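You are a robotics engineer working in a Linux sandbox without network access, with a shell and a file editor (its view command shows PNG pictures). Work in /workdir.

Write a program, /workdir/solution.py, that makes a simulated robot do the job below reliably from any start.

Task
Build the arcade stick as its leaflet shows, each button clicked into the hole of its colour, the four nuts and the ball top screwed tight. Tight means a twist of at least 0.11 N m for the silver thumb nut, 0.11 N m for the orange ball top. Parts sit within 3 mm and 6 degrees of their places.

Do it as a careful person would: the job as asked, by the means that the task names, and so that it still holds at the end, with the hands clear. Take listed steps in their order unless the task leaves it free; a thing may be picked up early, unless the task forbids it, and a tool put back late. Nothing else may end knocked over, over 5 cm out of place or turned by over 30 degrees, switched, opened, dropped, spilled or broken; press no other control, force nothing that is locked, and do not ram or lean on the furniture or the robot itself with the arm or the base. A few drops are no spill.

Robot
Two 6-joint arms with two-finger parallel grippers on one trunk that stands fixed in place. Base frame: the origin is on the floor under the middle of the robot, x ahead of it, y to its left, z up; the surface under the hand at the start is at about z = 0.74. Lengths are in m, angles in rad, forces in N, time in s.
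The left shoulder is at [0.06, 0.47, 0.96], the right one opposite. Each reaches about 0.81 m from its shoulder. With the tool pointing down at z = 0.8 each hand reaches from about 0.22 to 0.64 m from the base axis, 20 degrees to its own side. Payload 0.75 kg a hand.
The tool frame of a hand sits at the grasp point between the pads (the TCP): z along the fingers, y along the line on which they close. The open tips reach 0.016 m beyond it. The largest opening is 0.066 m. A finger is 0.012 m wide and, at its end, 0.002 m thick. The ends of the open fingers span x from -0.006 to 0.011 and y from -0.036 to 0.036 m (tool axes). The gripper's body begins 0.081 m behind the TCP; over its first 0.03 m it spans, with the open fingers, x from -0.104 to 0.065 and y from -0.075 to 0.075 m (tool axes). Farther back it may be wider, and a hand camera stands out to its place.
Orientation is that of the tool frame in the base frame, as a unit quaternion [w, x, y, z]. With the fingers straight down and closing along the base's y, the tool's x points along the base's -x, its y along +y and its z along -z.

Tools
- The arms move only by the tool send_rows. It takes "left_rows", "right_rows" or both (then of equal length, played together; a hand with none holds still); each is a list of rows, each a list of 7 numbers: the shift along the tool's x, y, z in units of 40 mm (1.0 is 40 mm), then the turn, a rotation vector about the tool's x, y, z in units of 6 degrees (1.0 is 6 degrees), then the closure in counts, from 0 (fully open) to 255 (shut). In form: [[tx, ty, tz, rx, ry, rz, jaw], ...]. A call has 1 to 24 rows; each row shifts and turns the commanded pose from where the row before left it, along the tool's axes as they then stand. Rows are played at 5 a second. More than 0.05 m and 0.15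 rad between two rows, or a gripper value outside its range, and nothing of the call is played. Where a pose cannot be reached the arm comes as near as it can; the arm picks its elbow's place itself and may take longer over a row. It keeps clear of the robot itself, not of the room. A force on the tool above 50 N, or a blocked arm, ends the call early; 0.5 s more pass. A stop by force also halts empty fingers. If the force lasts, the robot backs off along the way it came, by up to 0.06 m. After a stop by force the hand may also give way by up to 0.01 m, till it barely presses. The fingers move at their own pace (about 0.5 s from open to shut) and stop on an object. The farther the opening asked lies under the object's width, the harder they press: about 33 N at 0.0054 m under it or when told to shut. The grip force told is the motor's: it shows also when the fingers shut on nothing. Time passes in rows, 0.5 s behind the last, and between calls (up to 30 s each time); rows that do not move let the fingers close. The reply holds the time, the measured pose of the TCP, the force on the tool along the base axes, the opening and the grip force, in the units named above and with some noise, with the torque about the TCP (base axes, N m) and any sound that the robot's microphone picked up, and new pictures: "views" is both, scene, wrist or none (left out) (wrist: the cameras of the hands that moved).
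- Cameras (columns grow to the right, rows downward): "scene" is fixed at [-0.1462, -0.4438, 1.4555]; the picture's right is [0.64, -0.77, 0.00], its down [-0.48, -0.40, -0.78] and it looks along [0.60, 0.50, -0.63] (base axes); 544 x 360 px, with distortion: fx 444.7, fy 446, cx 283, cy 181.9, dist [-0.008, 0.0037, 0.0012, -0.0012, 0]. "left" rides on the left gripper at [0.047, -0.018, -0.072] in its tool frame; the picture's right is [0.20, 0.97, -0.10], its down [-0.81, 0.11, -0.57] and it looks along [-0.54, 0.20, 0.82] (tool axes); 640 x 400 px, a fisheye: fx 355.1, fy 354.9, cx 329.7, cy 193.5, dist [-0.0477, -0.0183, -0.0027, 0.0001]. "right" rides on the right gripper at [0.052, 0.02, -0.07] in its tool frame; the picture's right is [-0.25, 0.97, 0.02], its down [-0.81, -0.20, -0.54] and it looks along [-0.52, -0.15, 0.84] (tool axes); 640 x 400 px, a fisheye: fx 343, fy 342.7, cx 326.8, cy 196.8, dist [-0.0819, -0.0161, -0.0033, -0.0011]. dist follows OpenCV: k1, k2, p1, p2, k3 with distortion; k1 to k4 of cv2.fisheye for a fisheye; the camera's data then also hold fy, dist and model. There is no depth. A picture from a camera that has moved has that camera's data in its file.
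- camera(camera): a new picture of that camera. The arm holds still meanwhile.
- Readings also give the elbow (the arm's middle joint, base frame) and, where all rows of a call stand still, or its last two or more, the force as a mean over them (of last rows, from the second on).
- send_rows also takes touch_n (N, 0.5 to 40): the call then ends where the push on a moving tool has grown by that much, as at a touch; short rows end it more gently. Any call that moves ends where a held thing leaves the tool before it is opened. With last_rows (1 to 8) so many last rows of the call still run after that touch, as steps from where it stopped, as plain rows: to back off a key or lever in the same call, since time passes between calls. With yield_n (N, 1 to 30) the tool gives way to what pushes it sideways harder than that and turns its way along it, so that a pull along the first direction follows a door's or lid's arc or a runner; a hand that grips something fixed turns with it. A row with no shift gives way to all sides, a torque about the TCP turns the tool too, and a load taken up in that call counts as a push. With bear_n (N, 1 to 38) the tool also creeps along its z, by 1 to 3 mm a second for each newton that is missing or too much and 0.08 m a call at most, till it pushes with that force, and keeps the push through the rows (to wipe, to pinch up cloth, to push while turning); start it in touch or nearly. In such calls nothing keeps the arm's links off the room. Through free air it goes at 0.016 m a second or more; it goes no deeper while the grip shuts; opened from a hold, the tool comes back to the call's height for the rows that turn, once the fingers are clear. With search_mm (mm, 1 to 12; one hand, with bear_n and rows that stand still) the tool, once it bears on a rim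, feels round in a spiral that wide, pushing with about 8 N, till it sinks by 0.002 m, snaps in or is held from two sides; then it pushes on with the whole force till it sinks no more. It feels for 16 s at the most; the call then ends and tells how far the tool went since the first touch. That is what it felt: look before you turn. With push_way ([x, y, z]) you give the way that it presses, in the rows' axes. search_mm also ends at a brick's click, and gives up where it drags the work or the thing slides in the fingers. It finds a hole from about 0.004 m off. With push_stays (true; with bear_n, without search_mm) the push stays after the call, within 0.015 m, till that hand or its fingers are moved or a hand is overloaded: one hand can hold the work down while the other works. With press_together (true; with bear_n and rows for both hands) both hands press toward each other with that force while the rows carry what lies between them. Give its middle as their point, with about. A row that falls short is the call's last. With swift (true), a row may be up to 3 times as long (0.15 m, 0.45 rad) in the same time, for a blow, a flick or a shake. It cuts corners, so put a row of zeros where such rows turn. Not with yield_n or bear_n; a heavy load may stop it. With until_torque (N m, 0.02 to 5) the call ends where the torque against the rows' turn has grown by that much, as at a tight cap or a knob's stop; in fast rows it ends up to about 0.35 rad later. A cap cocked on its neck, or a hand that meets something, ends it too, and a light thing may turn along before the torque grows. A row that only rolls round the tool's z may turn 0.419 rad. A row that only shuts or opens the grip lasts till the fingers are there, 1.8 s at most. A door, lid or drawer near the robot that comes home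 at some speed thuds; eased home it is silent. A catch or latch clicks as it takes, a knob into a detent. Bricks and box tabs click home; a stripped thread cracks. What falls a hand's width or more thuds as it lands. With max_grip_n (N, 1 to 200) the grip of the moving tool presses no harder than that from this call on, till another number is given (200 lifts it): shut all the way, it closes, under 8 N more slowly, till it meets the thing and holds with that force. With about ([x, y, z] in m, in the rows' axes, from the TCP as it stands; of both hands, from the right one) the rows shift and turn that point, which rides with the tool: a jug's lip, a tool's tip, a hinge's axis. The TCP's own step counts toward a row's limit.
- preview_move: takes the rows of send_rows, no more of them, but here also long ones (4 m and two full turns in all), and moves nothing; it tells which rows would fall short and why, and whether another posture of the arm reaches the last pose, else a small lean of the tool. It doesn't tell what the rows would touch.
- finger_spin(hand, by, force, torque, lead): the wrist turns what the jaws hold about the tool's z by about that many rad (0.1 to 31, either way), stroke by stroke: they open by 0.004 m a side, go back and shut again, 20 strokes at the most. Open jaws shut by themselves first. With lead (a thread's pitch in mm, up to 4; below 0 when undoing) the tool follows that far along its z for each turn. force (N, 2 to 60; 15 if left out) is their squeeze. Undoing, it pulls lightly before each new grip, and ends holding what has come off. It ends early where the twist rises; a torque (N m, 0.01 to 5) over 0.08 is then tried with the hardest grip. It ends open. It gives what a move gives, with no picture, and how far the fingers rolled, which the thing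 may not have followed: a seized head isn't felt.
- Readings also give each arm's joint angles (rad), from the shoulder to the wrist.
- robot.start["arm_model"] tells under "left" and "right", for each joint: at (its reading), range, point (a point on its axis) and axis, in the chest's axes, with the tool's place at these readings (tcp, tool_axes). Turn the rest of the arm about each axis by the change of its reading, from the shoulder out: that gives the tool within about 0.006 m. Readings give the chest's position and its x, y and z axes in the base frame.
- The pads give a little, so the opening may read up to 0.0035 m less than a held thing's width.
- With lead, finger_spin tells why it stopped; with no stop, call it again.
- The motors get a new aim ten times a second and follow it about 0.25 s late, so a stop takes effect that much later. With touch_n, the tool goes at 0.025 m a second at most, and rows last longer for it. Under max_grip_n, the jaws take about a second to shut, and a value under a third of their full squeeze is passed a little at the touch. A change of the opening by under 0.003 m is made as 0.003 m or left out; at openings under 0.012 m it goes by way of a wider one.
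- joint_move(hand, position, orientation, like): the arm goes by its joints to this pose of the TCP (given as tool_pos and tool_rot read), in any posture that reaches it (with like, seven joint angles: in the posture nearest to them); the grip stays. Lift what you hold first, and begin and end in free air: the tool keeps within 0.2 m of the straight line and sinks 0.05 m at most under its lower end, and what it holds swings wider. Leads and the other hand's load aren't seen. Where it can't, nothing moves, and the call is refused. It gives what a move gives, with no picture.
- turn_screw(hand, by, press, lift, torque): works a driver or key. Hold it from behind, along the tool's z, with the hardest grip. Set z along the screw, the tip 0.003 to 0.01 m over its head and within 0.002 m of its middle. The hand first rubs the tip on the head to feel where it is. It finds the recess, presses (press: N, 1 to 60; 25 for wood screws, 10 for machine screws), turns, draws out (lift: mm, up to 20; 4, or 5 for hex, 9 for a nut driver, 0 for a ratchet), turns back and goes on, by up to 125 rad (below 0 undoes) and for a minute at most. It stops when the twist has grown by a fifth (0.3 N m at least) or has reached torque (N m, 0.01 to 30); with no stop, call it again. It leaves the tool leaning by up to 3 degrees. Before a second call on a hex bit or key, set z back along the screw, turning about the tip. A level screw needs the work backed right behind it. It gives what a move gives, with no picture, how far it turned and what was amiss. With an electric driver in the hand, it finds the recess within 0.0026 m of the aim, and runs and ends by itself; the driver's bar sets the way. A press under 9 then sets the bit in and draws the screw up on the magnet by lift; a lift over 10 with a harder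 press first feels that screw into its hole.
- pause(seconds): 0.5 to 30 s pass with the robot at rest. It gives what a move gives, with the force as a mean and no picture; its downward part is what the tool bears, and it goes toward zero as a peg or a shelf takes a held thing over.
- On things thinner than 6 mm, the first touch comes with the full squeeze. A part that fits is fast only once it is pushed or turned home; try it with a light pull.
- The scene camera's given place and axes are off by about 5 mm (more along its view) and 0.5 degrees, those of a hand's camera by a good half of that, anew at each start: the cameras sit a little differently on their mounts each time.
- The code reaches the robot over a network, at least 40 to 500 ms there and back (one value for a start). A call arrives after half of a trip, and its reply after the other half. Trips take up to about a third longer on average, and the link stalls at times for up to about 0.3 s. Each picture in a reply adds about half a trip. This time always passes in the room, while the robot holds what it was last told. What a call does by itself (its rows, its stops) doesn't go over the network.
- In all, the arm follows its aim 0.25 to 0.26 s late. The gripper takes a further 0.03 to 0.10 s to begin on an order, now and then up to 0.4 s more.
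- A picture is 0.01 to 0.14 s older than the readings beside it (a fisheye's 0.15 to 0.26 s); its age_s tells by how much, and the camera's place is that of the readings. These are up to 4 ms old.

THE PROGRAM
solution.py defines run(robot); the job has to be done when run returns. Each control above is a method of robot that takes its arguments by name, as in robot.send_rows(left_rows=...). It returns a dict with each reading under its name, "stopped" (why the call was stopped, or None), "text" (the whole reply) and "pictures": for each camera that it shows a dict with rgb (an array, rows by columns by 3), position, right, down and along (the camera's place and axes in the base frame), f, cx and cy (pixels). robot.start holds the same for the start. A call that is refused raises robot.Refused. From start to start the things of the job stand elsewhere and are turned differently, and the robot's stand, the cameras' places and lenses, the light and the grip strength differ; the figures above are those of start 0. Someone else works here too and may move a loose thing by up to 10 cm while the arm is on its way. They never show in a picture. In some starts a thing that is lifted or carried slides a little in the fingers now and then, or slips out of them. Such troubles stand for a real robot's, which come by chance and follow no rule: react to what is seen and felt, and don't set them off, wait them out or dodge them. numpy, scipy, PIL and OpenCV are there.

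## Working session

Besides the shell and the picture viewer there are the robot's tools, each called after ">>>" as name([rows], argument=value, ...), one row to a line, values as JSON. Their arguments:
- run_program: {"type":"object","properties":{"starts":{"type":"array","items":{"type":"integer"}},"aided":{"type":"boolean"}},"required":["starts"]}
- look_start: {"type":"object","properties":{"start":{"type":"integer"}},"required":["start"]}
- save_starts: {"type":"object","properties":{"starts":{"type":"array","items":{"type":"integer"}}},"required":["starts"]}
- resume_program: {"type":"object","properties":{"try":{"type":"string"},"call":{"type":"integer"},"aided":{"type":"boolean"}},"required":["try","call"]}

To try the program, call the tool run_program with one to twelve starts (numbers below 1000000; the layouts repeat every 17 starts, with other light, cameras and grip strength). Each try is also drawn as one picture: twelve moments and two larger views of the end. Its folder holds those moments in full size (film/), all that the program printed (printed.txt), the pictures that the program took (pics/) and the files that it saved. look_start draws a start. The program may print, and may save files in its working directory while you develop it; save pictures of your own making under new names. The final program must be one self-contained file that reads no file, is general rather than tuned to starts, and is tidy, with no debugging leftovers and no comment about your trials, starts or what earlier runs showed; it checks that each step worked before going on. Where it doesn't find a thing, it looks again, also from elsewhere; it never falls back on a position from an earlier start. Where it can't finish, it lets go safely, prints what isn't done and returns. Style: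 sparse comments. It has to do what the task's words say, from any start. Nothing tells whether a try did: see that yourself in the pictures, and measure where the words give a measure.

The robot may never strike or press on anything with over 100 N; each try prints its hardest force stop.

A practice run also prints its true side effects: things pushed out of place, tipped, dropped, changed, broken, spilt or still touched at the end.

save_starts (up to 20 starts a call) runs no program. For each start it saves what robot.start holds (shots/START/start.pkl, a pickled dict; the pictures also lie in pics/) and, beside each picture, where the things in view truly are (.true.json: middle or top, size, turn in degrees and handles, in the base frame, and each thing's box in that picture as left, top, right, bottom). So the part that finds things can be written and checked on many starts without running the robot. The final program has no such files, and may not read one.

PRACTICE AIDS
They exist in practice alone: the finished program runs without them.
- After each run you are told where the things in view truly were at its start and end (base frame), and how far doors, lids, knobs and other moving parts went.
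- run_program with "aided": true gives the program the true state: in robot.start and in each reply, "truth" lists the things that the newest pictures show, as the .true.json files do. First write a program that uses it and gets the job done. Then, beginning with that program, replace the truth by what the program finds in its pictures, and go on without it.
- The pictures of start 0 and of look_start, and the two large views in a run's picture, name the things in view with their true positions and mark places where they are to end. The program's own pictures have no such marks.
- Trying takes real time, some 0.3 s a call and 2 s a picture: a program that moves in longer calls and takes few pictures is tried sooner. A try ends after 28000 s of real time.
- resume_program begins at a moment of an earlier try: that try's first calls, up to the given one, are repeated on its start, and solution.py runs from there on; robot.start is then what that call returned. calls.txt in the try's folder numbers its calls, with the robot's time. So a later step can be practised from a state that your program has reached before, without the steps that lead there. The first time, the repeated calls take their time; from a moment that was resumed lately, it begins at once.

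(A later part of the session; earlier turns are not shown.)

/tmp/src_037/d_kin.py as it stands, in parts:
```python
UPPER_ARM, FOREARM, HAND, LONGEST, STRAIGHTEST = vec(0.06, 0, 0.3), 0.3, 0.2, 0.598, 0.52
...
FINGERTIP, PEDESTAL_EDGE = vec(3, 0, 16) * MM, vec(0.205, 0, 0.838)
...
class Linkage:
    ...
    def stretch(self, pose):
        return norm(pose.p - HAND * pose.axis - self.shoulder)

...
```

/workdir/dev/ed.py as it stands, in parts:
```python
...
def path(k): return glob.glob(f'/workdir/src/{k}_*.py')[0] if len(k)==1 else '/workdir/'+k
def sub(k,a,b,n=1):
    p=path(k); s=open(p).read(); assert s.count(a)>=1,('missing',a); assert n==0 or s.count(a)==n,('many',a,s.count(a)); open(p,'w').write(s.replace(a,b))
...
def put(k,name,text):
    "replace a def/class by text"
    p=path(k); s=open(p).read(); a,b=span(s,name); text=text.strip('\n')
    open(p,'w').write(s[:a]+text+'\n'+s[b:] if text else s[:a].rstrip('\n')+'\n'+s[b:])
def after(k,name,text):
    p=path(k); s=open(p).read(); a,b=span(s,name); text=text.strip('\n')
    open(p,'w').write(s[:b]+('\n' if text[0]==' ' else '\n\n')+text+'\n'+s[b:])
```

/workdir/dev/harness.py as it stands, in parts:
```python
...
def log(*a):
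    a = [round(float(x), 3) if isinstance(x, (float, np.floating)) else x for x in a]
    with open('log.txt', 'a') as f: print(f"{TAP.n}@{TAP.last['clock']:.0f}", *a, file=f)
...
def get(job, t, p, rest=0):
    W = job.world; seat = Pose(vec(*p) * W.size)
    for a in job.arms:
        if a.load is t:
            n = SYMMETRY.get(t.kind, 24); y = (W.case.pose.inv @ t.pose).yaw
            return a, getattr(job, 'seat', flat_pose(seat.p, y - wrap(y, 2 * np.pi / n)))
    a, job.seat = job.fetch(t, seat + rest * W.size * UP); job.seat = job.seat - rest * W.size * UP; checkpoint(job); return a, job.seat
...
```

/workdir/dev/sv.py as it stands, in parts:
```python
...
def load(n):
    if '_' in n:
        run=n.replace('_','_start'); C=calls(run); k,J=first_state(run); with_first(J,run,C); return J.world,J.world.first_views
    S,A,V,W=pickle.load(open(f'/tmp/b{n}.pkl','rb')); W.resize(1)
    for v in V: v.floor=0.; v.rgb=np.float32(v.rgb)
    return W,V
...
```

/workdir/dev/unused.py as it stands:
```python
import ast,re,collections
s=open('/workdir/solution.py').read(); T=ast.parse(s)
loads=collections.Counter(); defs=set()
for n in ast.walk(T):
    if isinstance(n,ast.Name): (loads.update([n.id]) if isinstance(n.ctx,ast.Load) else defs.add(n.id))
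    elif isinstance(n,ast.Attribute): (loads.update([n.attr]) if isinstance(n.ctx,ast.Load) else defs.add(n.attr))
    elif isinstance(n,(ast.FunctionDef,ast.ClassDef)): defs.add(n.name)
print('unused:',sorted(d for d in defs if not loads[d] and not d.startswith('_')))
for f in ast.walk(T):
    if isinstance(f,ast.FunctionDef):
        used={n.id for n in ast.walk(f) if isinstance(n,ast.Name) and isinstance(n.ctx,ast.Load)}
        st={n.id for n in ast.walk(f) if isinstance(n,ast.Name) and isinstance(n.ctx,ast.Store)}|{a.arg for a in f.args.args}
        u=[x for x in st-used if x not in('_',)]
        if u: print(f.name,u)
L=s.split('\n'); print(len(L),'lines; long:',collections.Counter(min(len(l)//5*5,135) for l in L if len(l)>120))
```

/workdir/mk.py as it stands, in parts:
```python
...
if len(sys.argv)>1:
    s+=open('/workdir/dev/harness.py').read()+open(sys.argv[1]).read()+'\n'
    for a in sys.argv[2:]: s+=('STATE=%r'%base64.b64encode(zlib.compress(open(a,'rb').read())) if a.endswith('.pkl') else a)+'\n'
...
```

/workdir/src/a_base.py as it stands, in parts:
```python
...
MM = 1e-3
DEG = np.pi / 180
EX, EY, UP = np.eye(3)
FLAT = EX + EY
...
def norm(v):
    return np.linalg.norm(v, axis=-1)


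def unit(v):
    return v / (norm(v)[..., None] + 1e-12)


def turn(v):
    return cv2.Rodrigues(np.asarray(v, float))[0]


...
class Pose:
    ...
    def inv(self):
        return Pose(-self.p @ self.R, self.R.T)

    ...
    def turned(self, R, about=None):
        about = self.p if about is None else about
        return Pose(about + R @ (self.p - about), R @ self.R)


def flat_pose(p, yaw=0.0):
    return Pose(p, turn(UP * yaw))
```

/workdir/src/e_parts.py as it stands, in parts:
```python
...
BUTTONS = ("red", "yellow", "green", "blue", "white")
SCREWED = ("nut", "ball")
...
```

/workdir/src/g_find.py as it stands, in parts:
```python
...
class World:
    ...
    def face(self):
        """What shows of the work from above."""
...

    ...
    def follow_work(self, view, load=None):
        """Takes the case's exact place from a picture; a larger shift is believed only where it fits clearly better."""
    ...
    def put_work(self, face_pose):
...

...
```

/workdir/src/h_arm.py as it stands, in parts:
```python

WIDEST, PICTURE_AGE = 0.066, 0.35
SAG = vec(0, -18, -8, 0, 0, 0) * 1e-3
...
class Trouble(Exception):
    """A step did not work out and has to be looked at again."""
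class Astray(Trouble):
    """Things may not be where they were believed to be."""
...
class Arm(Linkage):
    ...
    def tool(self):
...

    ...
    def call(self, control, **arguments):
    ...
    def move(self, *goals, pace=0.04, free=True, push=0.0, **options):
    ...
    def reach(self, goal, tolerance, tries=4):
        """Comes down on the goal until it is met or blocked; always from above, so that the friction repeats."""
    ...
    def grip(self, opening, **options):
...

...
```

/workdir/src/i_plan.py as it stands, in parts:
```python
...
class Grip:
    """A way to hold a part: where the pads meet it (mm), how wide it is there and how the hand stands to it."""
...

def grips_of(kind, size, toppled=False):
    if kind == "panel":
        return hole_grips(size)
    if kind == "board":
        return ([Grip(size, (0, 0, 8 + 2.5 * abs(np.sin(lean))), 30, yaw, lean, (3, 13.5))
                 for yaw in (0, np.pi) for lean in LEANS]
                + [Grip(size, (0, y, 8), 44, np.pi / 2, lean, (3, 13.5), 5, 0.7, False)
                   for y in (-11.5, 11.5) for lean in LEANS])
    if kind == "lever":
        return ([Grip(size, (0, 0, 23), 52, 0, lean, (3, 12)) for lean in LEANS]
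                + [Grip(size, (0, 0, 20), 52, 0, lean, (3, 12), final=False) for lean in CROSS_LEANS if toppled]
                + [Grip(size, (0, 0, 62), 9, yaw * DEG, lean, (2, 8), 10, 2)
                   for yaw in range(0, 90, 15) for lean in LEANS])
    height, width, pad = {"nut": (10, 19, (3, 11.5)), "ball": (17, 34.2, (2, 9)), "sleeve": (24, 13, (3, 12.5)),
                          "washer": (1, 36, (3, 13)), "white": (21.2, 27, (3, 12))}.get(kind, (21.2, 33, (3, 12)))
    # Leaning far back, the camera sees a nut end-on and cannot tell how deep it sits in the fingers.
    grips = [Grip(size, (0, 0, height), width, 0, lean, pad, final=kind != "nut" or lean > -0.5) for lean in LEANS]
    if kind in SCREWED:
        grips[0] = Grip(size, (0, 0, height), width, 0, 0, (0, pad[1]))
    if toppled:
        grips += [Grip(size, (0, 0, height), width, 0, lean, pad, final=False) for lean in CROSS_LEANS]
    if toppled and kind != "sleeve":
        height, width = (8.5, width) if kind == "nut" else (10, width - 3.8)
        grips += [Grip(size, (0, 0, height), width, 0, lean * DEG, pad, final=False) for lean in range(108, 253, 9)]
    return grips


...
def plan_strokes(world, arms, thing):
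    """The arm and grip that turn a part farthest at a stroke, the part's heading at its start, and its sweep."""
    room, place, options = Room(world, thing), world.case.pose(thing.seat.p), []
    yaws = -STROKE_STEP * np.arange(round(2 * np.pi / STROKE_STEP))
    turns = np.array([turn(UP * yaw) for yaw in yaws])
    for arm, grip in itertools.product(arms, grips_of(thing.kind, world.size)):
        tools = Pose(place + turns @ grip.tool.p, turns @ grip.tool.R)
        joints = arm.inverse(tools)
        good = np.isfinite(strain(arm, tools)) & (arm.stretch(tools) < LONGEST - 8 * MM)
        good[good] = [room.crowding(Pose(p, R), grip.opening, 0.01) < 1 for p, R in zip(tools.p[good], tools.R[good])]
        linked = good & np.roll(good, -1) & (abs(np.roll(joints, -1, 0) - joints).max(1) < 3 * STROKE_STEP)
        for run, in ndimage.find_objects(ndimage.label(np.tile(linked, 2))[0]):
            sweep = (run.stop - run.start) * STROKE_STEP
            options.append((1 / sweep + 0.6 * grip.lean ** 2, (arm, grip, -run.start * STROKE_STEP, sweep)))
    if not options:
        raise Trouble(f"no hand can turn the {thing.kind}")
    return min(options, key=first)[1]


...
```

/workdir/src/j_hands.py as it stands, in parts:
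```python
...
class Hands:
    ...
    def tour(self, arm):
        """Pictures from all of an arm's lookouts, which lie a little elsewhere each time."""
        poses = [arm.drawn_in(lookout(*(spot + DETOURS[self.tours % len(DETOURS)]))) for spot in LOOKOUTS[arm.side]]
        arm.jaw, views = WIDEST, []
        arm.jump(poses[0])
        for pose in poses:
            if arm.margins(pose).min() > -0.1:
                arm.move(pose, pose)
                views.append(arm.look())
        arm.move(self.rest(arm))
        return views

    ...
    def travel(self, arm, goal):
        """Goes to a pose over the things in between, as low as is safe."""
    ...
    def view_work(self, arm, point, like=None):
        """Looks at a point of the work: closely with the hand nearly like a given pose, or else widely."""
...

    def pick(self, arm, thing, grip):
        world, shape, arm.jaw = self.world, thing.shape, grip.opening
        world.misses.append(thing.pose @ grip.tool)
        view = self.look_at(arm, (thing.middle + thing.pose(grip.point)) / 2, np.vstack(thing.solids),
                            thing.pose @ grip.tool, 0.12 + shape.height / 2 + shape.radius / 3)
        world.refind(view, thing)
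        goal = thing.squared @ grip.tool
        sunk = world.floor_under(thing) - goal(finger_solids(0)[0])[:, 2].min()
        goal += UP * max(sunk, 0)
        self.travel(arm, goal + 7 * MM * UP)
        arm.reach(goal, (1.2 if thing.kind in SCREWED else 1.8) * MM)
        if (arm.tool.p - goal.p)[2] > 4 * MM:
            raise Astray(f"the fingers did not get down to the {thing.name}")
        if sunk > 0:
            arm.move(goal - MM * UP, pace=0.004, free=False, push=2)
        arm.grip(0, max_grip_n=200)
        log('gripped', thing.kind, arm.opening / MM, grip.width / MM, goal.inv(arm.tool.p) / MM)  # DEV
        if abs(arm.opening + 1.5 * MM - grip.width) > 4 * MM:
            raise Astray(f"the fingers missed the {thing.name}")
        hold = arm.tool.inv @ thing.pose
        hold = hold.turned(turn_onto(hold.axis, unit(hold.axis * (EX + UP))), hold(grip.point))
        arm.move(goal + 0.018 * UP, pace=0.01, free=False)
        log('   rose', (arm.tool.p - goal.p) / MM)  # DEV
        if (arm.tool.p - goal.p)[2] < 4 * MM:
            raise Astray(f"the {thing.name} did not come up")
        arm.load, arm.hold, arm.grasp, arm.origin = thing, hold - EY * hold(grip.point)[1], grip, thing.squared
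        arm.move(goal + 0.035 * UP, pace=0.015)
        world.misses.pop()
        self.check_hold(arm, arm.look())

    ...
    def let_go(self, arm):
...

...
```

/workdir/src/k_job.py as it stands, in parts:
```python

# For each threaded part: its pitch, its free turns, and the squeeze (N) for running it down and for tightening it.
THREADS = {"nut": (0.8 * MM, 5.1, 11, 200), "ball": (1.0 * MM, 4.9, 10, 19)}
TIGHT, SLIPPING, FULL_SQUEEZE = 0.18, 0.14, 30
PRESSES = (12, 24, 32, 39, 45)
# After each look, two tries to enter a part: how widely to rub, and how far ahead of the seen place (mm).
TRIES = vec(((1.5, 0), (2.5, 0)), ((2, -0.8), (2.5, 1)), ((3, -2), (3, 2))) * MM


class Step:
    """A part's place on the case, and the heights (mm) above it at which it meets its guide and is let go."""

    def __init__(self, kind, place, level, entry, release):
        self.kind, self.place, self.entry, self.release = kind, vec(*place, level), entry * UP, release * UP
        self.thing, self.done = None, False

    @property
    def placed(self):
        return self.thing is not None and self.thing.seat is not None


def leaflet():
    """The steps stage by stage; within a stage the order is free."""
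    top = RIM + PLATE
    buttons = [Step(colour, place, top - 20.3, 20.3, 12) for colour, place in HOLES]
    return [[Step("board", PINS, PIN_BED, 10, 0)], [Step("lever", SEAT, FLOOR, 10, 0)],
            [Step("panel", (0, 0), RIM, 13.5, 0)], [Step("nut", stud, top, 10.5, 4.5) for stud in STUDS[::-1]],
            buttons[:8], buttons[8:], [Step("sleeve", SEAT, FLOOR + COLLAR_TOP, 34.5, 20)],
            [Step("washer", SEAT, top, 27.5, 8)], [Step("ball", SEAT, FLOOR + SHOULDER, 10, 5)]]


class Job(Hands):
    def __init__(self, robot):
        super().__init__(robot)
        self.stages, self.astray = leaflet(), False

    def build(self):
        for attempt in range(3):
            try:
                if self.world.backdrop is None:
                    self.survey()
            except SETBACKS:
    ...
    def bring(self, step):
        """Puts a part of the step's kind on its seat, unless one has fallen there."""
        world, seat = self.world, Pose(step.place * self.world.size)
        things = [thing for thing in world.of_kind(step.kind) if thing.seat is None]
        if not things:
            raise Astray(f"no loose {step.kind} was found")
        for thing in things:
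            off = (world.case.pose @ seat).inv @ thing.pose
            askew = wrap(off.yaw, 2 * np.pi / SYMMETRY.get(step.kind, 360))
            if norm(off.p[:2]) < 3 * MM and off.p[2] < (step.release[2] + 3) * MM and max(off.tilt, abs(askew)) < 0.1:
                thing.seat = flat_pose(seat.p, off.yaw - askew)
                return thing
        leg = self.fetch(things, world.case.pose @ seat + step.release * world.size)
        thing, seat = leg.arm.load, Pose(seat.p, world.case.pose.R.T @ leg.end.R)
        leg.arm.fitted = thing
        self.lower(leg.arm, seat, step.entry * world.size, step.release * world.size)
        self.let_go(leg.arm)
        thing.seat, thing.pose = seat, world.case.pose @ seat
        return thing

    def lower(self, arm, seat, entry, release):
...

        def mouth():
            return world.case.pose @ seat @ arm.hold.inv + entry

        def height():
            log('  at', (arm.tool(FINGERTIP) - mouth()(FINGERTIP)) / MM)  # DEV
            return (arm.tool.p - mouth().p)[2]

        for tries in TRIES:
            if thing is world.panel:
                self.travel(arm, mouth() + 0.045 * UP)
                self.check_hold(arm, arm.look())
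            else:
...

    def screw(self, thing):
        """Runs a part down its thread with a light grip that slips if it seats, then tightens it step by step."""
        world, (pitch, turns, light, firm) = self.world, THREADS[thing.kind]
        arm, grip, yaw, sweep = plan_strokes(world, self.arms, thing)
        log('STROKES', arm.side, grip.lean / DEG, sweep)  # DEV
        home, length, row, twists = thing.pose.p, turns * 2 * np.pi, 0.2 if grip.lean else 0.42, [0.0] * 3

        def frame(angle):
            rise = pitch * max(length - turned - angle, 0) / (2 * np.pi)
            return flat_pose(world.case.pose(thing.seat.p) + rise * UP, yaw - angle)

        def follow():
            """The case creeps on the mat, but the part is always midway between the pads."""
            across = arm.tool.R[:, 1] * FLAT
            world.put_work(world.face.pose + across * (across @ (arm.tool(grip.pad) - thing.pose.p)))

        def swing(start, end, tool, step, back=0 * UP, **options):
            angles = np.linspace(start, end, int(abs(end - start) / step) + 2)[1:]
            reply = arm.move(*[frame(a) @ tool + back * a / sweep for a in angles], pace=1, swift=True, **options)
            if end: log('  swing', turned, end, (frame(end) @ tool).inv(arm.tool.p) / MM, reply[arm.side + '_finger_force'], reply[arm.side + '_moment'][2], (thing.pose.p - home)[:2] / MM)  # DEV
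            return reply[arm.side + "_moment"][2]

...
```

View /workdir/v/a.png

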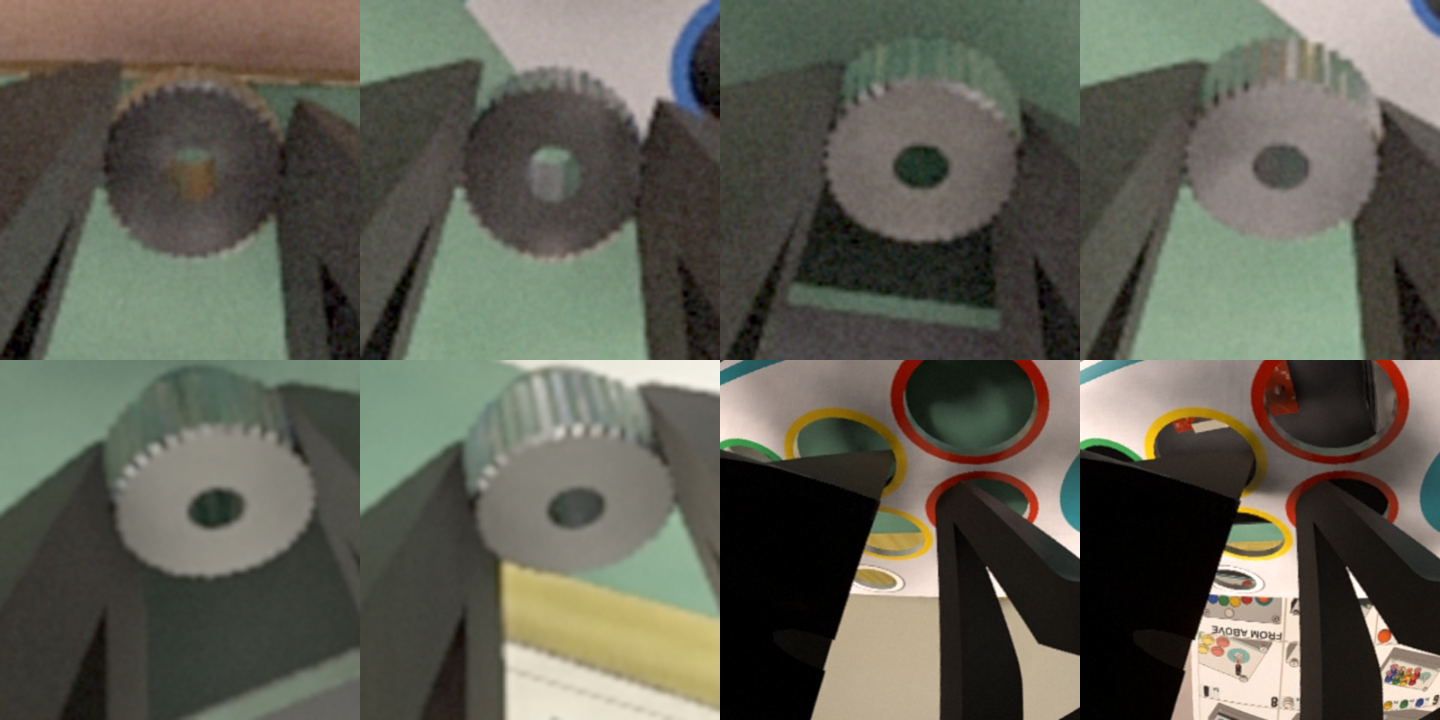

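```bash
cd /workdir && cat dev/ed.py; grep -n "turned\b.*pressed\|\.pressed\|\.turned = \|\.turned,\|drags" src/*.py | cut -c1-160; grep -n -A32 "^class Thing" src/*.py | cut -d- -f3- | head -50; grep -n -A26 "def follow_work" src/g_find.py; grep -n -A12 "def put_work" src/g_find.py; cat dev/full.py
```

```text
import glob,re
def path(k): return glob.glob(f'/workdir/src/{k}_*.py')[0] if len(k)==1 else '/workdir/'+k
def sub(k,a,b,n=1):
    p=path(k); s=open(p).read(); assert s.count(a)>=1,('missing',a); assert n==0 or s.count(a)==n,('many',a,s.count(a)); open(p,'w').write(s.replace(a,b))
def span(s,name):
    m=list(re.finditer(r'^( *)(@.*\n *)?(def|class) '+name+r'\b',s,re.M)); assert len(m)==1,(name,len(m)); m=m[0]
    e=re.compile(r'\n+ {0,%d}\S'%len(m.group(1))).search(s,m.end())
    return m.start(),(e.start()+1 if e else len(s))
def put(k,name,text):
    "replace a def/class by text"
    p=path(k); s=open(p).read(); a,b=span(s,name); text=text.strip('\n')
    open(p,'w').write(s[:a]+text+'\n'+s[b:] if text else s[:a].rstrip('\n')+'\n'+s[b:])
def after(k,name,text):
    p=path(k); s=open(p).read(); a,b=span(s,name); text=text.strip('\n')
    open(p,'w').write(s[:b]+('\n' if text[0]==' ' else '\n\n')+text+'\n'+s[b:])
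src/e_parts.py:95:        self.seat, self.turned, self.pressed, self.clicked = None, 0.0, 0, False
src/h_arm.py:26:        self.robot, self.jaw, self.drags = robot, WIDEST, []
src/k_job.py:186:        thing.pressed += abs(off).max() < 5 * MM
src/k_job.py:187:        if not thing.clicked and thing.pressed < 2:
src/k_job.py:226:                thing.seat, thing.turned = None, 0.0
src/k_job.py:233:                arm.drags.append(swing(0, angle, held, row, 0.15 * (home - thing.pose.p) * FLAT, free=False))
src/k_job.py:239:                twists.append(swing(start, angle, held, row, free=False) - np.median(arm.drags))
src/k_job.py:241:            thing.turned = turned = turned + angle
src/e_parts.py:91:class Thing:
    def __init__(self, kind, pose, shapes):
        self.kind, self.pose, self.shapes = kind, pose, shapes
        self.name = kind + " button" * (kind in BUTTONS)
        self.seat, self.turned, self.pressed, self.clicked = None, 0.0, 0, False

    @property
    def shape(self):
        return self.shapes[self.kind]

    @property
    def solids(self):
        return [self.pose(solid) for solid in self.shape.solids]

    @property
    def middle(self):
        return self.pose(self.shape.middle)

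    @property
    def foot(self):
        return self.middle * FLAT + UP * np.vstack(self.solids)[:, 2].min()

    @property
    def toppled(self):
        return self.pose.tilt > 0.5

    @property
    def squared(self):
        """The pose stood plumb or, for a part on its side, rolled until its y is level."""
        if np.sin(self.pose.tilt) < 0.5:
            plumb, pivot = (-UP, 0.7) if self.toppled else (UP, 1.5)
            return self.pose.turned(turn_onto(self.pose.axis, plumb), self.pose(pivot * self.shape.middle))
        across, level = self.pose.R[:, 1], unit(np.cross(UP, self.pose.axis))
413:    def follow_work(self, view, load=None):
414-        """Takes the case's exact place from a picture; a larger shift is believed only where it fits clearly better."""
415-        face, slack = self.face, vec(2 * MM, 2 * MM, 0.7 * MM, 0.002, 0.002, 0.015)
416-        height = UP * (self.level + (FEET if face is self.case else FEET + RIM) * self.size)
417-        view = view.without(self.hidden_by(), 0).without(load.solids if load else [], 3)
418-
419-        def fitted(pose, slack, reaches):
420-            return Fit([view], face.shape, flat_pose(pose.p * FLAT + height, pose.yaw), slack, reaches)
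421-
422-        fit, wider = fitted(face.pose, slack / (5, 5, 1, 1, 1, 3), (4, 3, 2)), fitted(face.pose, slack, (12, 7, 4, 2))
423-        if max(fit.support, wider.support) < 0.7:
424-            wider = max(wider, fitted(spot(view, face, 0.025, 8 * DEG).pose, slack, (12, 7, 4, 2)), key=merit)
425-        fit = wider if wider.support > fit.support + 0.03 else fit
426-        note('work', view, face, fit)  # DEV
427-        if fit.support < 0.45:
428-            raise Astray("the case is not where it was")
429-        self.put_work(fit.pose)
430-
431-    def seated(self, view, thing):
432-        """Whether a picture shows a part down on its seat."""
433-        if thing is not self.panel:
434-            self.follow_work(view, thing)
435-        if thing.kind == "sleeve":
436-            return self.sleeved([view])
437-        view = view.without(self.hidden_by(thing))
438-        if thing.kind == "washer":
439-            pose = scan([view], thing.shape, [thing.pose], np.arange(12)[:, None] * MM * UP, MM)[0]
452:    def put_work(self, face_pose):
453-        self.case.pose = face_pose if self.face is self.case else face_pose @ self.panel.seat.inv
454-        for thing in self.things:
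455-            if thing.seat is not None:
456-                thing.pose = self.case.pose @ thing.seat
457-
458-    def resemblance(self, views, kind, pose):
459-        """About 1 where the kind's colour fills the outline and does not go on beyond it."""
460-        shape = self.shapes[kind]
461-        solid = shape.solids[0]
462-        inner = pose(solid.mean(0) + (solid - solid.mean(0)) * vec(0.5, 0.7)[:, None, None])
463-        around = (ring(shape.span, 0) + pose(shape.middle))[None]
464-        filled = np.concatenate([[0]] + [likeness(kind, rgb)[free] for rgb, free in (v.sample(inner) for v in views)])
def run(robot):
    import traceback
    job=begin(robot,STATE)
    try: job.build()
    except Trouble as e: log('GIVING UP',e)
    except Exception: log('CRASH',traceback.format_exc()); return
    job.retire(); log('END',[s.kind for st in job.stages for s in st if not s.done],round(time.time()-T0))
```

```bash
cd /workdir && export OMP_NUM_THREADS=1 && cat > dev/sw6.py <<'E'
import pickle,sys,numpy as np
S=pickle.load(open('/tmp/SW.pkl','rb'))
for k,s in enumerate(S):
    if not s['rows'] or s['rows'][0]['turned']>1 or s['lean']<1: continue
    end={54:32,89:45,104:52}.get(k,s['rows'][-1]['turned']+s['rows'][-1]['a'])
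    d=np.median([r['M'][2] for r in s['rows'] if r['g']<14])
    P={}
    for r in s['rows']:
        if r['g']>14 and r['turned']+r['a']<end-2: P.setdefault(round(r['a'],1),[]).append((r['M'][2]-d,r['q'][4]))
    if P and max(map(len,P.values()))>2: print(k,s['run'],s['kind'],s['side'][0],s['lean'],f'{d:.2f} |',' '.join(f"{a}:{np.mean(v,0)[0]*100:3.0f}({len(v)},q{np.mean(v,0)[1]:.1f})" for a,v in sorted(P.items()) if len(v)>1))
E
python3 dev/sw6.py
```

```text
9 039_126 nut r 32.0 0.09 | 0.4:  3(4,q0.9) 0.8: -2(4,q0.6) 1.2: -9(3,q0.6) 1.6: -3(3,q0.8) 2.0:  4(3,q1.1)
14 039_149 nut r 24.0 0.11 | 0.4:  0(3,q1.0) 0.8: -3(3,q0.8) 1.2: -2(2,q0.8) 1.6: -2(2,q0.9) 2.0: -2(2,q1.1) 2.2: -2(2,q1.3)
15 039_149 nut l 40.0 0.11 | 0.4:  1(9,q0.6) 0.7: -1(9,q0.9)
18 039_149 ball l 32.0 0.13 | 0.4:  0(3,q0.9) 0.8:  1(3,q0.7) 1.2: -5(3,q0.7) 1.6: -0(2,q0.9) 2.0:  2(2,q1.2)
24 040_129 nut l 32.0 0.11 | 0.4:  3(4,q0.8) 0.8: -4(4,q0.6) 1.2: -1(4,q0.7) 1.6:  0(4,q0.9)
29 040_131 nut l 32.0 0.10 | 0.4:  2(5,q0.7) 0.8: -6(5,q0.6) 1.2: -1(5,q0.7) 1.6: -2(4,q1.0)
34 040_134 nut r 24.0 0.11 | 0.4:  2(4,q1.0) 0.8: -2(4,q0.8) 1.2: -2(4,q0.8) 1.6: -2(4,q0.9) 2.0:  1(3,q1.2)
35 040_134 nut l 32.0 0.14 | 0.4:  3(7,q0.8) 0.8: -6(6,q0.6) 1.2: -9(6,q0.6) 1.6: -3(6,q0.9) 1.9: -1(6,q1.1)
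38 040_134 ball l 24.0 0.11 | 0.4:  3(3,q1.1) 0.8:  1(3,q0.9) 1.2: -2(3,q0.8) 1.6: -4(3,q0.8) 2.0:  2(2,q1.0) 2.4:  4(2,q1.3)
39 040_139 nut l 40.0 0.10 | 0.4: -0(4,q0.6) 0.8:-10(3,q0.4) 1.2: -2(3,q0.7) 1.5:  1(3,q0.9)
61 042_154 ball l 32.0 0.12 | 0.4:  3(7,q0.8) 0.8: -1(6,q0.6) 1.2: -5(6,q0.6) 1.6: -2(6,q0.8) 2.0:  1(6,q1.1)
62 042_155 nut l 24.0 0.09 | 0.4:  2(6,q1.0) 0.8: -3(5,q0.8) 1.2: -4(5,q0.7) 1.6: -3(5,q0.8) 2.0: -0(5,q1.0) 2.3:  0(5,q1.3)
67 042_156 nut l 40.0 0.11 | 0.4:  6(3,q0.6) 0.8: -6(3,q0.5) 1.2: -4(2,q0.7) 1.5:  5(2,q1.0)
72 042_158 nut l 40.0 0.10 | 0.4:  4(5,q0.6) 0.8: -7(5,q0.5) 1.2: -3(4,q0.7) 1.6:  0(4,q1.0)
89 042_162 nut r 40.0 0.11 | 0.4: -2(10,q0.5) 0.8: -7(9,q0.5) 1.2: -0(9,q0.8)
90 042_162 nut l 32.0 0.10 | 0.4:  2(5,q0.7) 0.8: -4(5,q0.5) 1.2: -3(5,q0.6) 1.6: -1(5,q0.9) 1.8:  5(5,q1.0)
93 042_162 ball l 8.0 0.10 | 0.4:  2(4,q1.3) 0.8:  0(3,q1.2) 1.2: -2(3,q1.2) 1.6: -1(3,q1.2) 2.0:  1(3,q1.2) 2.4: -0(3,q1.3) 2.6:  1(3,q1.4)
99 042_166 nut r 24.0 0.11 | 0.4:  1(4,q1.0) 0.8: -4(4,q0.8) 1.2: -5(4,q0.8) 1.6: -1(4,q0.9) 2.0:  2(4,q1.1) 2.2: -0(4,q1.3)
100 042_166 nut l 40.0 0.12 | 0.4: -2(12,q0.5) 0.7:  1(11,q0.8)
103 042_166 ball l 32.0 0.11 | 0.4:  7(3,q0.9) 0.8:  2(3,q0.7) 1.2: -1(3,q0.6) 1.6:  3(3,q0.8) 2.0:  5(2,q1.2)
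104 042_167 nut r 32.0 0.10 | 0.4: -3(10,q0.7) 0.8: -6(10,q0.5) 1.2: -6(10,q0.6) 1.6: -1(10,q0.9) 1.8: -2(10,q1.0)
105 042_167 nut l 8.0 0.12 | 0.4: -1(6,q1.3) 0.8: -1(6,q1.2) 1.2: -1(6,q1.2) 1.6: -1(6,q1.2) 2.0: -0(5,q1.2) 2.4: -4(5,q1.3) 2.5: -2(5,q1.4)
110 042_169 nut l 40.0 0.10 | 0.4:  6(5,q0.5) 0.8: -3(4,q0.4) 1.2: -0(4,q0.7) 1.4:  1(4,q0.8)
```

```bash
cd /workdir && cp -r src /tmp/src042 && cat > /tmp/e1.py <<'E'
import sys; sys.path.insert(0,'/workdir/dev')
from ed import *
sub('e','''class Thing:
    def __init__(self, kind, pose, shapes):
        self.kind, self.pose, self.shapes = kind, pose, shapes
        self.name = kind + " button" * (kind in BUTTONS)
        self.seat, self.turned, self.pressed, self.clicked = None, 0.0, 0, False
''','''class Thing:
    seat, just_placed, efforts, clicked = None, False, 0, False

    def __init__(self, kind, pose, shapes):
        self.kind, self.pose, self.shapes = kind, pose, shapes
        self.name = kind + " button" * (kind in BUTTONS)
''')
sub('h','robot, WIDEST, []','robot, WIDEST, [WRIST_DRAG]')
sub('h','WIDEST, PICTURE_AGE = 0.066, 0.35','WIDEST, PICTURE_AGE, WRIST_DRAG = 0.066, 0.35, 0.1')
after('d','drawn_in','''
    def leant_in(self, pose, point):
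        """The pose, leant about a point as far as it takes to bring it within the arm's length."""
        axis = unit(np.cross(point - self.shoulder, UP))
        poses = [pose.turned(turn(axis * angle * DEG), point) for angle in range(40)]
        return min(poses, key=lambda pose: max(self.stretch(pose + 0.02 * UP), LONGEST))
''')
sub('i','def grips_of(kind, size, toppled=False):','def grips_of(kind, size, toppled=False, turning=False):')
sub('i','''    if kind in SCREWED:
        grips[0] = Grip(size, (0, 0, height), width, 0, 0, (0, pad[1]))
''','''    if turning:
        grips[0] = Grip(size, (0, 0, height), width, 0, 0, (1.3, pad[1]))
''')
sub('i','grips_of(thing.kind, world.size))','grips_of(thing.kind, world.size, turning=True))')
sub('j','''        arm.move(goal + 0.018 * UP, pace=0.01, free=False)
        log('   rose', (arm.tool.p - goal.p) / MM)  # DEV
        if (arm.tool.p - goal.p)[2] < 4 * MM:
            raise''','''        for lift in (0.018, 0.03):
            arm.move(goal + lift * UP, pace=0.01, free=False)
            log('   rose', (arm.tool.p - goal.p) / MM)  # DEV
            if (arm.tool.p - goal.p)[2] > lift / 4:
                break
        else:
            raise''')
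sub('k','''# For each threaded part: its pitch, its free turns, and the squeeze (N) for running it down and for tightening it.
THREADS = {"nut": (0.8 * MM, 5.1, 11, 200), "ball": (1.0 * MM, 4.9, 10, 19)}
TIGHT, SLIPPING, FULL_SQUEEZE = 0.18, 0.14, 30
''','')
sub('k','''        thing.seat, thing.pose = seat, world.case.pose @ seat
''','''        thing.seat, thing.pose, thing.just_placed = seat, world.case.pose @ seat, True
''')
sub('k','''        def mouth():
            return world.case.pose @ seat @ arm.hold.inv + entry

        def height():
            log('  at', (arm.tool(FINGERTIP) - mouth()(FINGERTIP)) / MM)  # DEV
            return (arm.tool.p - mouth().p)[2]
''','''        def mouth():
            place = world.case.pose @ seat + entry
            return arm.leant_in(place @ arm.hold.inv, place.p)

        def height():
            off = arm.tool(FINGERTIP) - mouth()(FINGERTIP)
            log('  at', off / MM, round((mouth() @ arm.hold).tilt / DEG))  # DEV
            if norm(off[:2]) > 9 * MM:
                raise Trouble(f"the {thing.name} did not get over its place")
            return off[2]
''')
put('k','screw','''
    def screw(self, thing):
        world, strokes = self.world, Strokes(self.world, self.arms, thing)
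        arm, known, thing.just_placed = strokes.arm, thing.just_placed, False
        arm.jaw = strokes.grip.opening
        if not known:
            world.follow_work(self.view_work(arm, thing.pose.p, strokes.midway))
        self.travel(arm, strokes.start + 8 * MM * UP)
        arm.reach(strokes.start, 1.5 * MM)
        strokes.run_down()
        print(f"The {thing.name} is tight at {strokes.tighten():.2f} N m.")
        self.let_go(arm)
        world.follow_work(self.view_work(arm, thing.pose.p, arm.tool))
''')
open('/workdir/src/jj_strokes.py','w').write('''

# For each threaded part: its pitch, its free turns, and the squeeze (N) for running it down and for tightening it.
THREADS = {"nut": (0.8 * MM, 5.1, 11, 200), "ball": (1.0 * MM, 4.9, 10, 19)}
RESISTING, TIGHT_ENOUGH, TIGHT, FULL_SQUEEZE = 0.1, 0.14, 0.21, 30


class Strokes:
    """Turns a threaded part clockwise between the fingertips, with a new grip whenever the wrist is at its end."""

    def __init__(self, world, arms, thing):
        self.world, self.thing, self.home = world, thing, thing.pose.p
        self.arm, self.grip, self.yaw, self.sweep = plan_strokes(world, arms, thing)
        self.pitch, turns, self.light, self.firm = THREADS[thing.kind]
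        self.ahead, self.angle, self.held = thing.just_placed * turns * 2 * np.pi, 0.0, None
        log('STROKES', self.arm.side, self.grip.lean / DEG, self.sweep); self.total = 0  # DEV

    def frame(self, angle):
        rise = self.pitch * max(self.ahead - angle, 0) / (2 * np.pi)
        return flat_pose(self.world.case.pose(self.thing.seat.p) + rise * UP, self.yaw - angle)

    @property
    def start(self):
        return self.frame(0) @ self.grip.tool

    @property
    def midway(self):
        return self.frame(self.sweep / 2) @ self.grip.tool

    def follow(self):
        """The case creeps on the mat, but the part is always midway between the pads."""
        across, pad = self.arm.tool.R[:, 1] * FLAT, self.arm.tool(self.grip.pad)
        self.world.put_work(self.world.face.pose + across * (across @ (pad - self.thing.pose.p)))

    def swing(self, end, tool, row, drift=0 * UP, **options):
        angles, self.angle = np.linspace(self.angle, end, int(abs(end - self.angle) / row) + 2)[1:], end
        poses = [self.frame(angle) @ tool + drift * angle / self.sweep for angle in angles]
        return self.arm.move(*poses, pace=1, swift=True, **options)

    def take(self, squeeze):
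        arm, thing = self.arm, self.thing
        if self.angle:
            self.follow()
            self.ahead -= self.angle
            self.total += self.angle  # DEV
            self.swing(0, self.grip.tool, 0.3 if self.grip.lean else 0.42, jaw=self.grip.opening)
            log('  back', self.start.inv(arm.tool.p) / MM)  # DEV
            if norm(arm.tool.p - self.start.p) > 3.5 * MM:
                arm.reach(self.start, 2.5 * MM, 2)
        arm.grip(0, max_grip_n=squeeze)
        if abs(arm.opening + MM - self.grip.width) > 4 * MM:
            thing.seat = None
            raise Astray(f"the {thing.name} is not on its thread")
        self.follow()
        self.held = self.frame(0).inv @ arm.tool

    def turn_by(self, angle):
        """Turns the part on, drawing the case a little toward where it stood; gives the twist at the wrist."""
        drift = 0.15 * (self.home - self.thing.pose.p) * FLAT
        reply = self.swing(min(self.angle + angle, self.sweep), self.held, 0.2 if self.grip.lean else 0.42, drift,
                           free=False)
        log('  swing', self.total, self.angle, (self.frame(self.angle) @ self.held).inv(self.arm.tool.p) / MM, reply[self.arm.side + '_finger_force'], reply[self.arm.side + '_moment'][2], (self.thing.pose.p - self.home)[:2] / MM, self.arm.opening / MM)  # DEV
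        return reply[self.arm.side + "_moment"][2]

    def steady_twist(self):
        twists = [self.arm.call("pause", seconds=0.5)[self.arm.side + "_moment"][2] for _ in range(4)]
        log('  steady', np.array(twists) - np.median(self.arm.drags), self.thing.efforts)  # DEV
        return np.mean(twists)

    def run_down(self):
        """The light grip slips if the part seats early; meanwhile the wrist's own drag shows."""
        while self.ahead - self.angle > 0.3:
            self.take(self.light)
            self.arm.drags.append(self.turn_by(self.ahead))

    def tighten(self):
        """Turns on in short steps and gives the twist reached, which may be lower where the pads keep slipping."""
        thing, drag, twist = self.thing, np.median(self.arm.drags), 0.0
        for _ in range(round(12 * np.pi / self.sweep)):
            self.take(self.firm)
            while self.angle < self.sweep - 0.1:
                twist = self.turn_by(0.15 if twist > RESISTING else 0.3) - drag
                if twist > RESISTING:
                    twist = self.steady_twist() - drag
                if twist > max(TIGHT - 0.01 * thing.efforts, TIGHT_ENOUGH):
                    return twist
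                thing.efforts += twist > RESISTING
                if twist > RESISTING and self.firm < FULL_SQUEEZE:
                    self.firm *= 1.2
                    self.arm.grip(0, max_grip_n=self.firm)
        raise Trouble(f"the {thing.name} did not get tight")
''')
E
python3 /tmp/e1.py; cat mk.py; grep -n "src/" dev/*.py | head; ls runs/042_start1{58,54,62,67,69}/state* | sed 's/.*start//' | tr '\n' ' '
```

```text
import sys,glob,zlib,base64
s=''.join(open(f).read() for f in sorted(glob.glob('/workdir/src/[a-z]_*.py')))
if len(sys.argv)>1:
    s+=open('/workdir/dev/harness.py').read()+open(sys.argv[1]).read()+'\n'
    for a in sys.argv[2:]: s+=('STATE=%r'%base64.b64encode(zlib.compress(open(a,'rb').read())) if a.endswith('.pkl') else a)+'\n'
else: s=''.join(l for l in s.splitlines(True) if '# DEV' not in l)
compile(s,'solution.py','exec'); open('/workdir/solution.py','w').write(s)
dev/ed.py:2:def path(k): return glob.glob(f'/workdir/src/{k}_*.py')[0] if len(k)==1 else '/workdir/'+k
dev/lib.py:4:for _f in sorted(glob.glob(_d+'/../src/[a-y]_*.py')): exec(compile(open(_f).read(),_f,'exec'))
154/state101.pkl 154/state1022.pkl 154/state1116.pkl 154/state1142.pkl 154/state1174.pkl 154/state1197.pkl 154/state1226.pkl 154/state1257.pkl 154/state1280.pkl 154/state1299.pkl 154/state1321.pkl 154/state1347.pkl 154/state1371.pkl 154/state1399.pkl 154/state176.pkl 154/state196.pkl 154/state278.pkl 154/state45.pkl 154/state600.pkl 154/state63.pkl 154/state742.pkl 154/state789.pkl 154/state849.pkl 154/state907.pkl 158/state121.pkl 158/state143.pkl 158/state160.pkl 158/state284.pkl 158/state359.pkl 158/state437.pkl 158/state448.pkl 158/state45.pkl 158/state500.pkl 158/state568.pkl 158/state583.pkl 158/state594.pkl 158/state601.pkl 158/state655.pkl 158/state66.pkl 158/state664.pkl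 158/state671.pkl 158/state678.pkl 158/state685.pkl 158/state692.pkl 158/state702.pkl 162/state131.pkl 162/state151.pkl 162/state381.pkl 162/state45.pkl 162/state506.pkl 162/state582.pkl 162/state641.pkl 162/state668.pkl 162/state714.pkl 162/state738.pkl 162/state783.pkl 162/state810.pkl 162/state836.pkl 162/state862.pkl 162/state886.pkl 162/state89.pkl 162/state914.pkl 162/state935.pkl 162/state954.pkl 167/state121.pkl 167/state143.pkl 167/state308.pkl 167/state430.pkl 167/state45.pkl 167/state502.pkl 167/state590.pkl 167/state640.pkl 167/state644.pkl 167/state726.pkl 167/state763.pkl 167/state788.pkl 167/state81.pkl 167/state811.pkl 167/state837.pkl 167/state857.pkl 167/state879.pkl 167/state902.pkl 167/state924.pkl 167/state947.pkl 167/state966.pkl 167/state991.pkl 169/state139.pkl 169/state193.pkl 169/state217.pkl 169/state237.pkl 169/state370.pkl 169/state438.pkl 169/state45.pkl 169/state517.pkl 169/state588.pkl 169/state610.pkl 169/state656.pkl 169/state682.pkl 169/state728.pkl 169/state755.pkl 169/state782.pkl 169/state808.pkl 169/state84.pkl 169/state859.pkl 169/state885.pkl 169/state908.pkl 169/state929.pkl 169/state950.pkl 
```

```bash
cd /workdir && mv src/k_job.py src/l_job.py && mv src/jj_strokes.py src/k_strokes.py && sed -i 's/thing\.pressed/thing.efforts/' src/l_job.py && python3 - <<'E'
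import sys; sys.path.insert(0,'/workdir/dev')
from ed import *
sub('l','thing.seat, thing.pose, thing.just_placed = seat, world.case.pose @ seat, True','thing.seat, thing.pose, thing.just_placed, thing.efforts = seat, world.case.pose @ seat, True, 0')
E
export OMP_NUM_THREADS=1; python3 mk.py; python3 dev/unused.py; cat dev/harness.py | cut -c1-200
```

```text
unused: []
rest ['self']
check_hold ['self']
let_go ['self']
2006 lines; long: Counter()


import pickle, time, sys
np.set_printoptions(precision=2, suppress=True, linewidth=200)
class Tap:
    def __init__(s, robot):
        s.robot, s.start, s.Refused, s.n = robot, robot.start, robot.Refused, 0
        s.f = open('calls.pkl', 'wb'); s.dump('start', {}, robot.start); s.last = robot.start
    def dump(s, name, kw, r):
        r = dict(r); r['pictures'] = {k: dict(p, rgb=cv2.imencode('.png', np.asarray(p['rgb']), [16, 1])[1]) for k, p in (r.get('pictures') or {}).items()}
        pickle.dump((name, kw, r), s.f); s.f.flush()
    def __getattr__(s, name):
        if name.startswith('__'): raise AttributeError(name)
        def f(**kw):
            s.n += 1
            try: r = getattr(s.robot, name)(**kw)
            except s.Refused as e: s.dump(name, kw, {'refused': str(e)}); raise
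            s.dump(name, kw, r)
            if 'clock' in r: s.last = r
            if name != 'camera' and extra(r) not in ('', 'Done.'): log('      >>', name, extra(r)[:400])
            return r
        return f
    def __reduce__(s): return (dict, ())
def extra(r):
    return ' | '.join(l for l in r['text'].split('\n') if not l.startswith(('clock', 'left_', 'right_', 'chest', 'stops so far', 'hardest press', 'left joints', 'right joints')))
TAP = None; NOTE = [0]; T0 = time.time()
def log(*a):
    a = [round(float(x), 3) if isinstance(x, (float, np.floating)) else x for x in a]
    with open('log.txt', 'a') as f: print(f"{TAP.n}@{TAP.last['clock']:.0f}", *a, file=f)
def note(tag, view, thing, fit, *more):
    NOTE[0] += 1; s = 2
    im = cv2.resize(view.rgb.clip(0, 255).astype(np.uint8), None, fx=s, fy=s, interpolation=cv2.INTER_CUBIC)
    cs, _ = cv2.findContours(cv2.resize(view.free, None, fx=s, fy=s, interpolation=0), cv2.RETR_LIST, cv2.CHAIN_APPROX_SIMPLE); cv2.drawContours(im, cs, -1, (120, 120, 255), 1)
    for u in (view.project(fit.pose(thing.shape.edges(fit.pose.inv(view.pose.p))[0])) + .5) * s - .5: cv2.circle(im, tuple((u * 16).astype(int).tolist()), 28, (255, 0, 255), -1, cv2.LINE_AA, 4)
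    cv2.putText(im, f'{NOTE[0]} {tag} {thing.kind} {fit.support:.2f}', (10, 40), 0, 1.2, (255, 255, 0), 2)
    with open('notes.pkl', 'ab') as f: pickle.dump((NOTE[0], TAP.n, tag, thing.kind, (thing.pose.p, thing.pose.R), (fit.pose.p, fit.pose.R), (view.pose.p, view.pose.R), np.packbits(view.free)), f)
    cv2.imwrite(f'n{NOTE[0]:03d}.jpg', im[..., ::-1], [1, 80])
    log(f'   #{NOTE[0]}', tag, thing.kind, f'{fit.support:.2f}/{fit.share:.2f}', (fit.pose(thing.shape.middle) - thing.middle) / MM, (turn_of(fit.pose.R @ thing.pose.R.T) / DEG).round(1), *more)
def begin(robot, state=None):
    global TAP
    TAP = Tap(robot)
    if state is None: return Job(TAP)
    import base64, zlib
    TAP.n, NOTE[0], job = Unp(io.BytesIO(zlib.decompress(base64.b64decode(state)))).load()
    for a in job.arms: a.robot = TAP
    job.world.resize(1)
    return job
import io
class Pk(pickle.Pickler):
    def persistent_id(s, o): return o.__name__ if isinstance(o, type) and o.__module__ == Pose.__module__ else None
class Unp(pickle.Unpickler):
    def persistent_load(s, n): return globals()[n]
def setback(job, e):
    import traceback
    log('SETBACK', e if isinstance(e, Trouble) else traceback.format_exc())
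def checkpoint(job):
    for a in job.arms: a.last_view = copy.copy(a.last_view); a.last_view.rgb = np.zeros_like(a.last_view.rgb)
    keep, job.world.first_views = job.world.first_views, []
    with open(f'state{TAP.n}.pkl', 'wb') as f: Pk(f).dump((TAP.n, NOTE[0], job))
    job.world.first_views = keep
    log('CHECKPOINT', round(time.time() - T0))
STATE = None
def get(job, t, p, rest=0):
    W = job.world; seat = Pose(vec(*p) * W.size)
    for a in job.arms:
        if a.load is t:
            n = SYMMETRY.get(t.kind, 24); y = (W.case.pose.inv @ t.pose).yaw
            return a, getattr(job, 'seat', flat_pose(seat.p, y - wrap(y, 2 * np.pi / n)))
    a, job.seat = job.fetch(t, seat + rest * W.size * UP); job.seat = job.seat - rest * W.size * UP; checkpoint(job); return a, job.seat
def tr(name,z=.765):
    if 'truth' not in TAP.last: return ''
    r=TAP.camera(camera='scene'); return [(t['centre'],t['yaw'],t['tilt'],t['foot_top_z'][0]) for t in r['truth'] if any(n in t['name'] for n in name.split()) and t['centre'][2]>z]
```

```bash
cd /workdir && python3 mk.py dev/full.py
```

```text
(no output)
```

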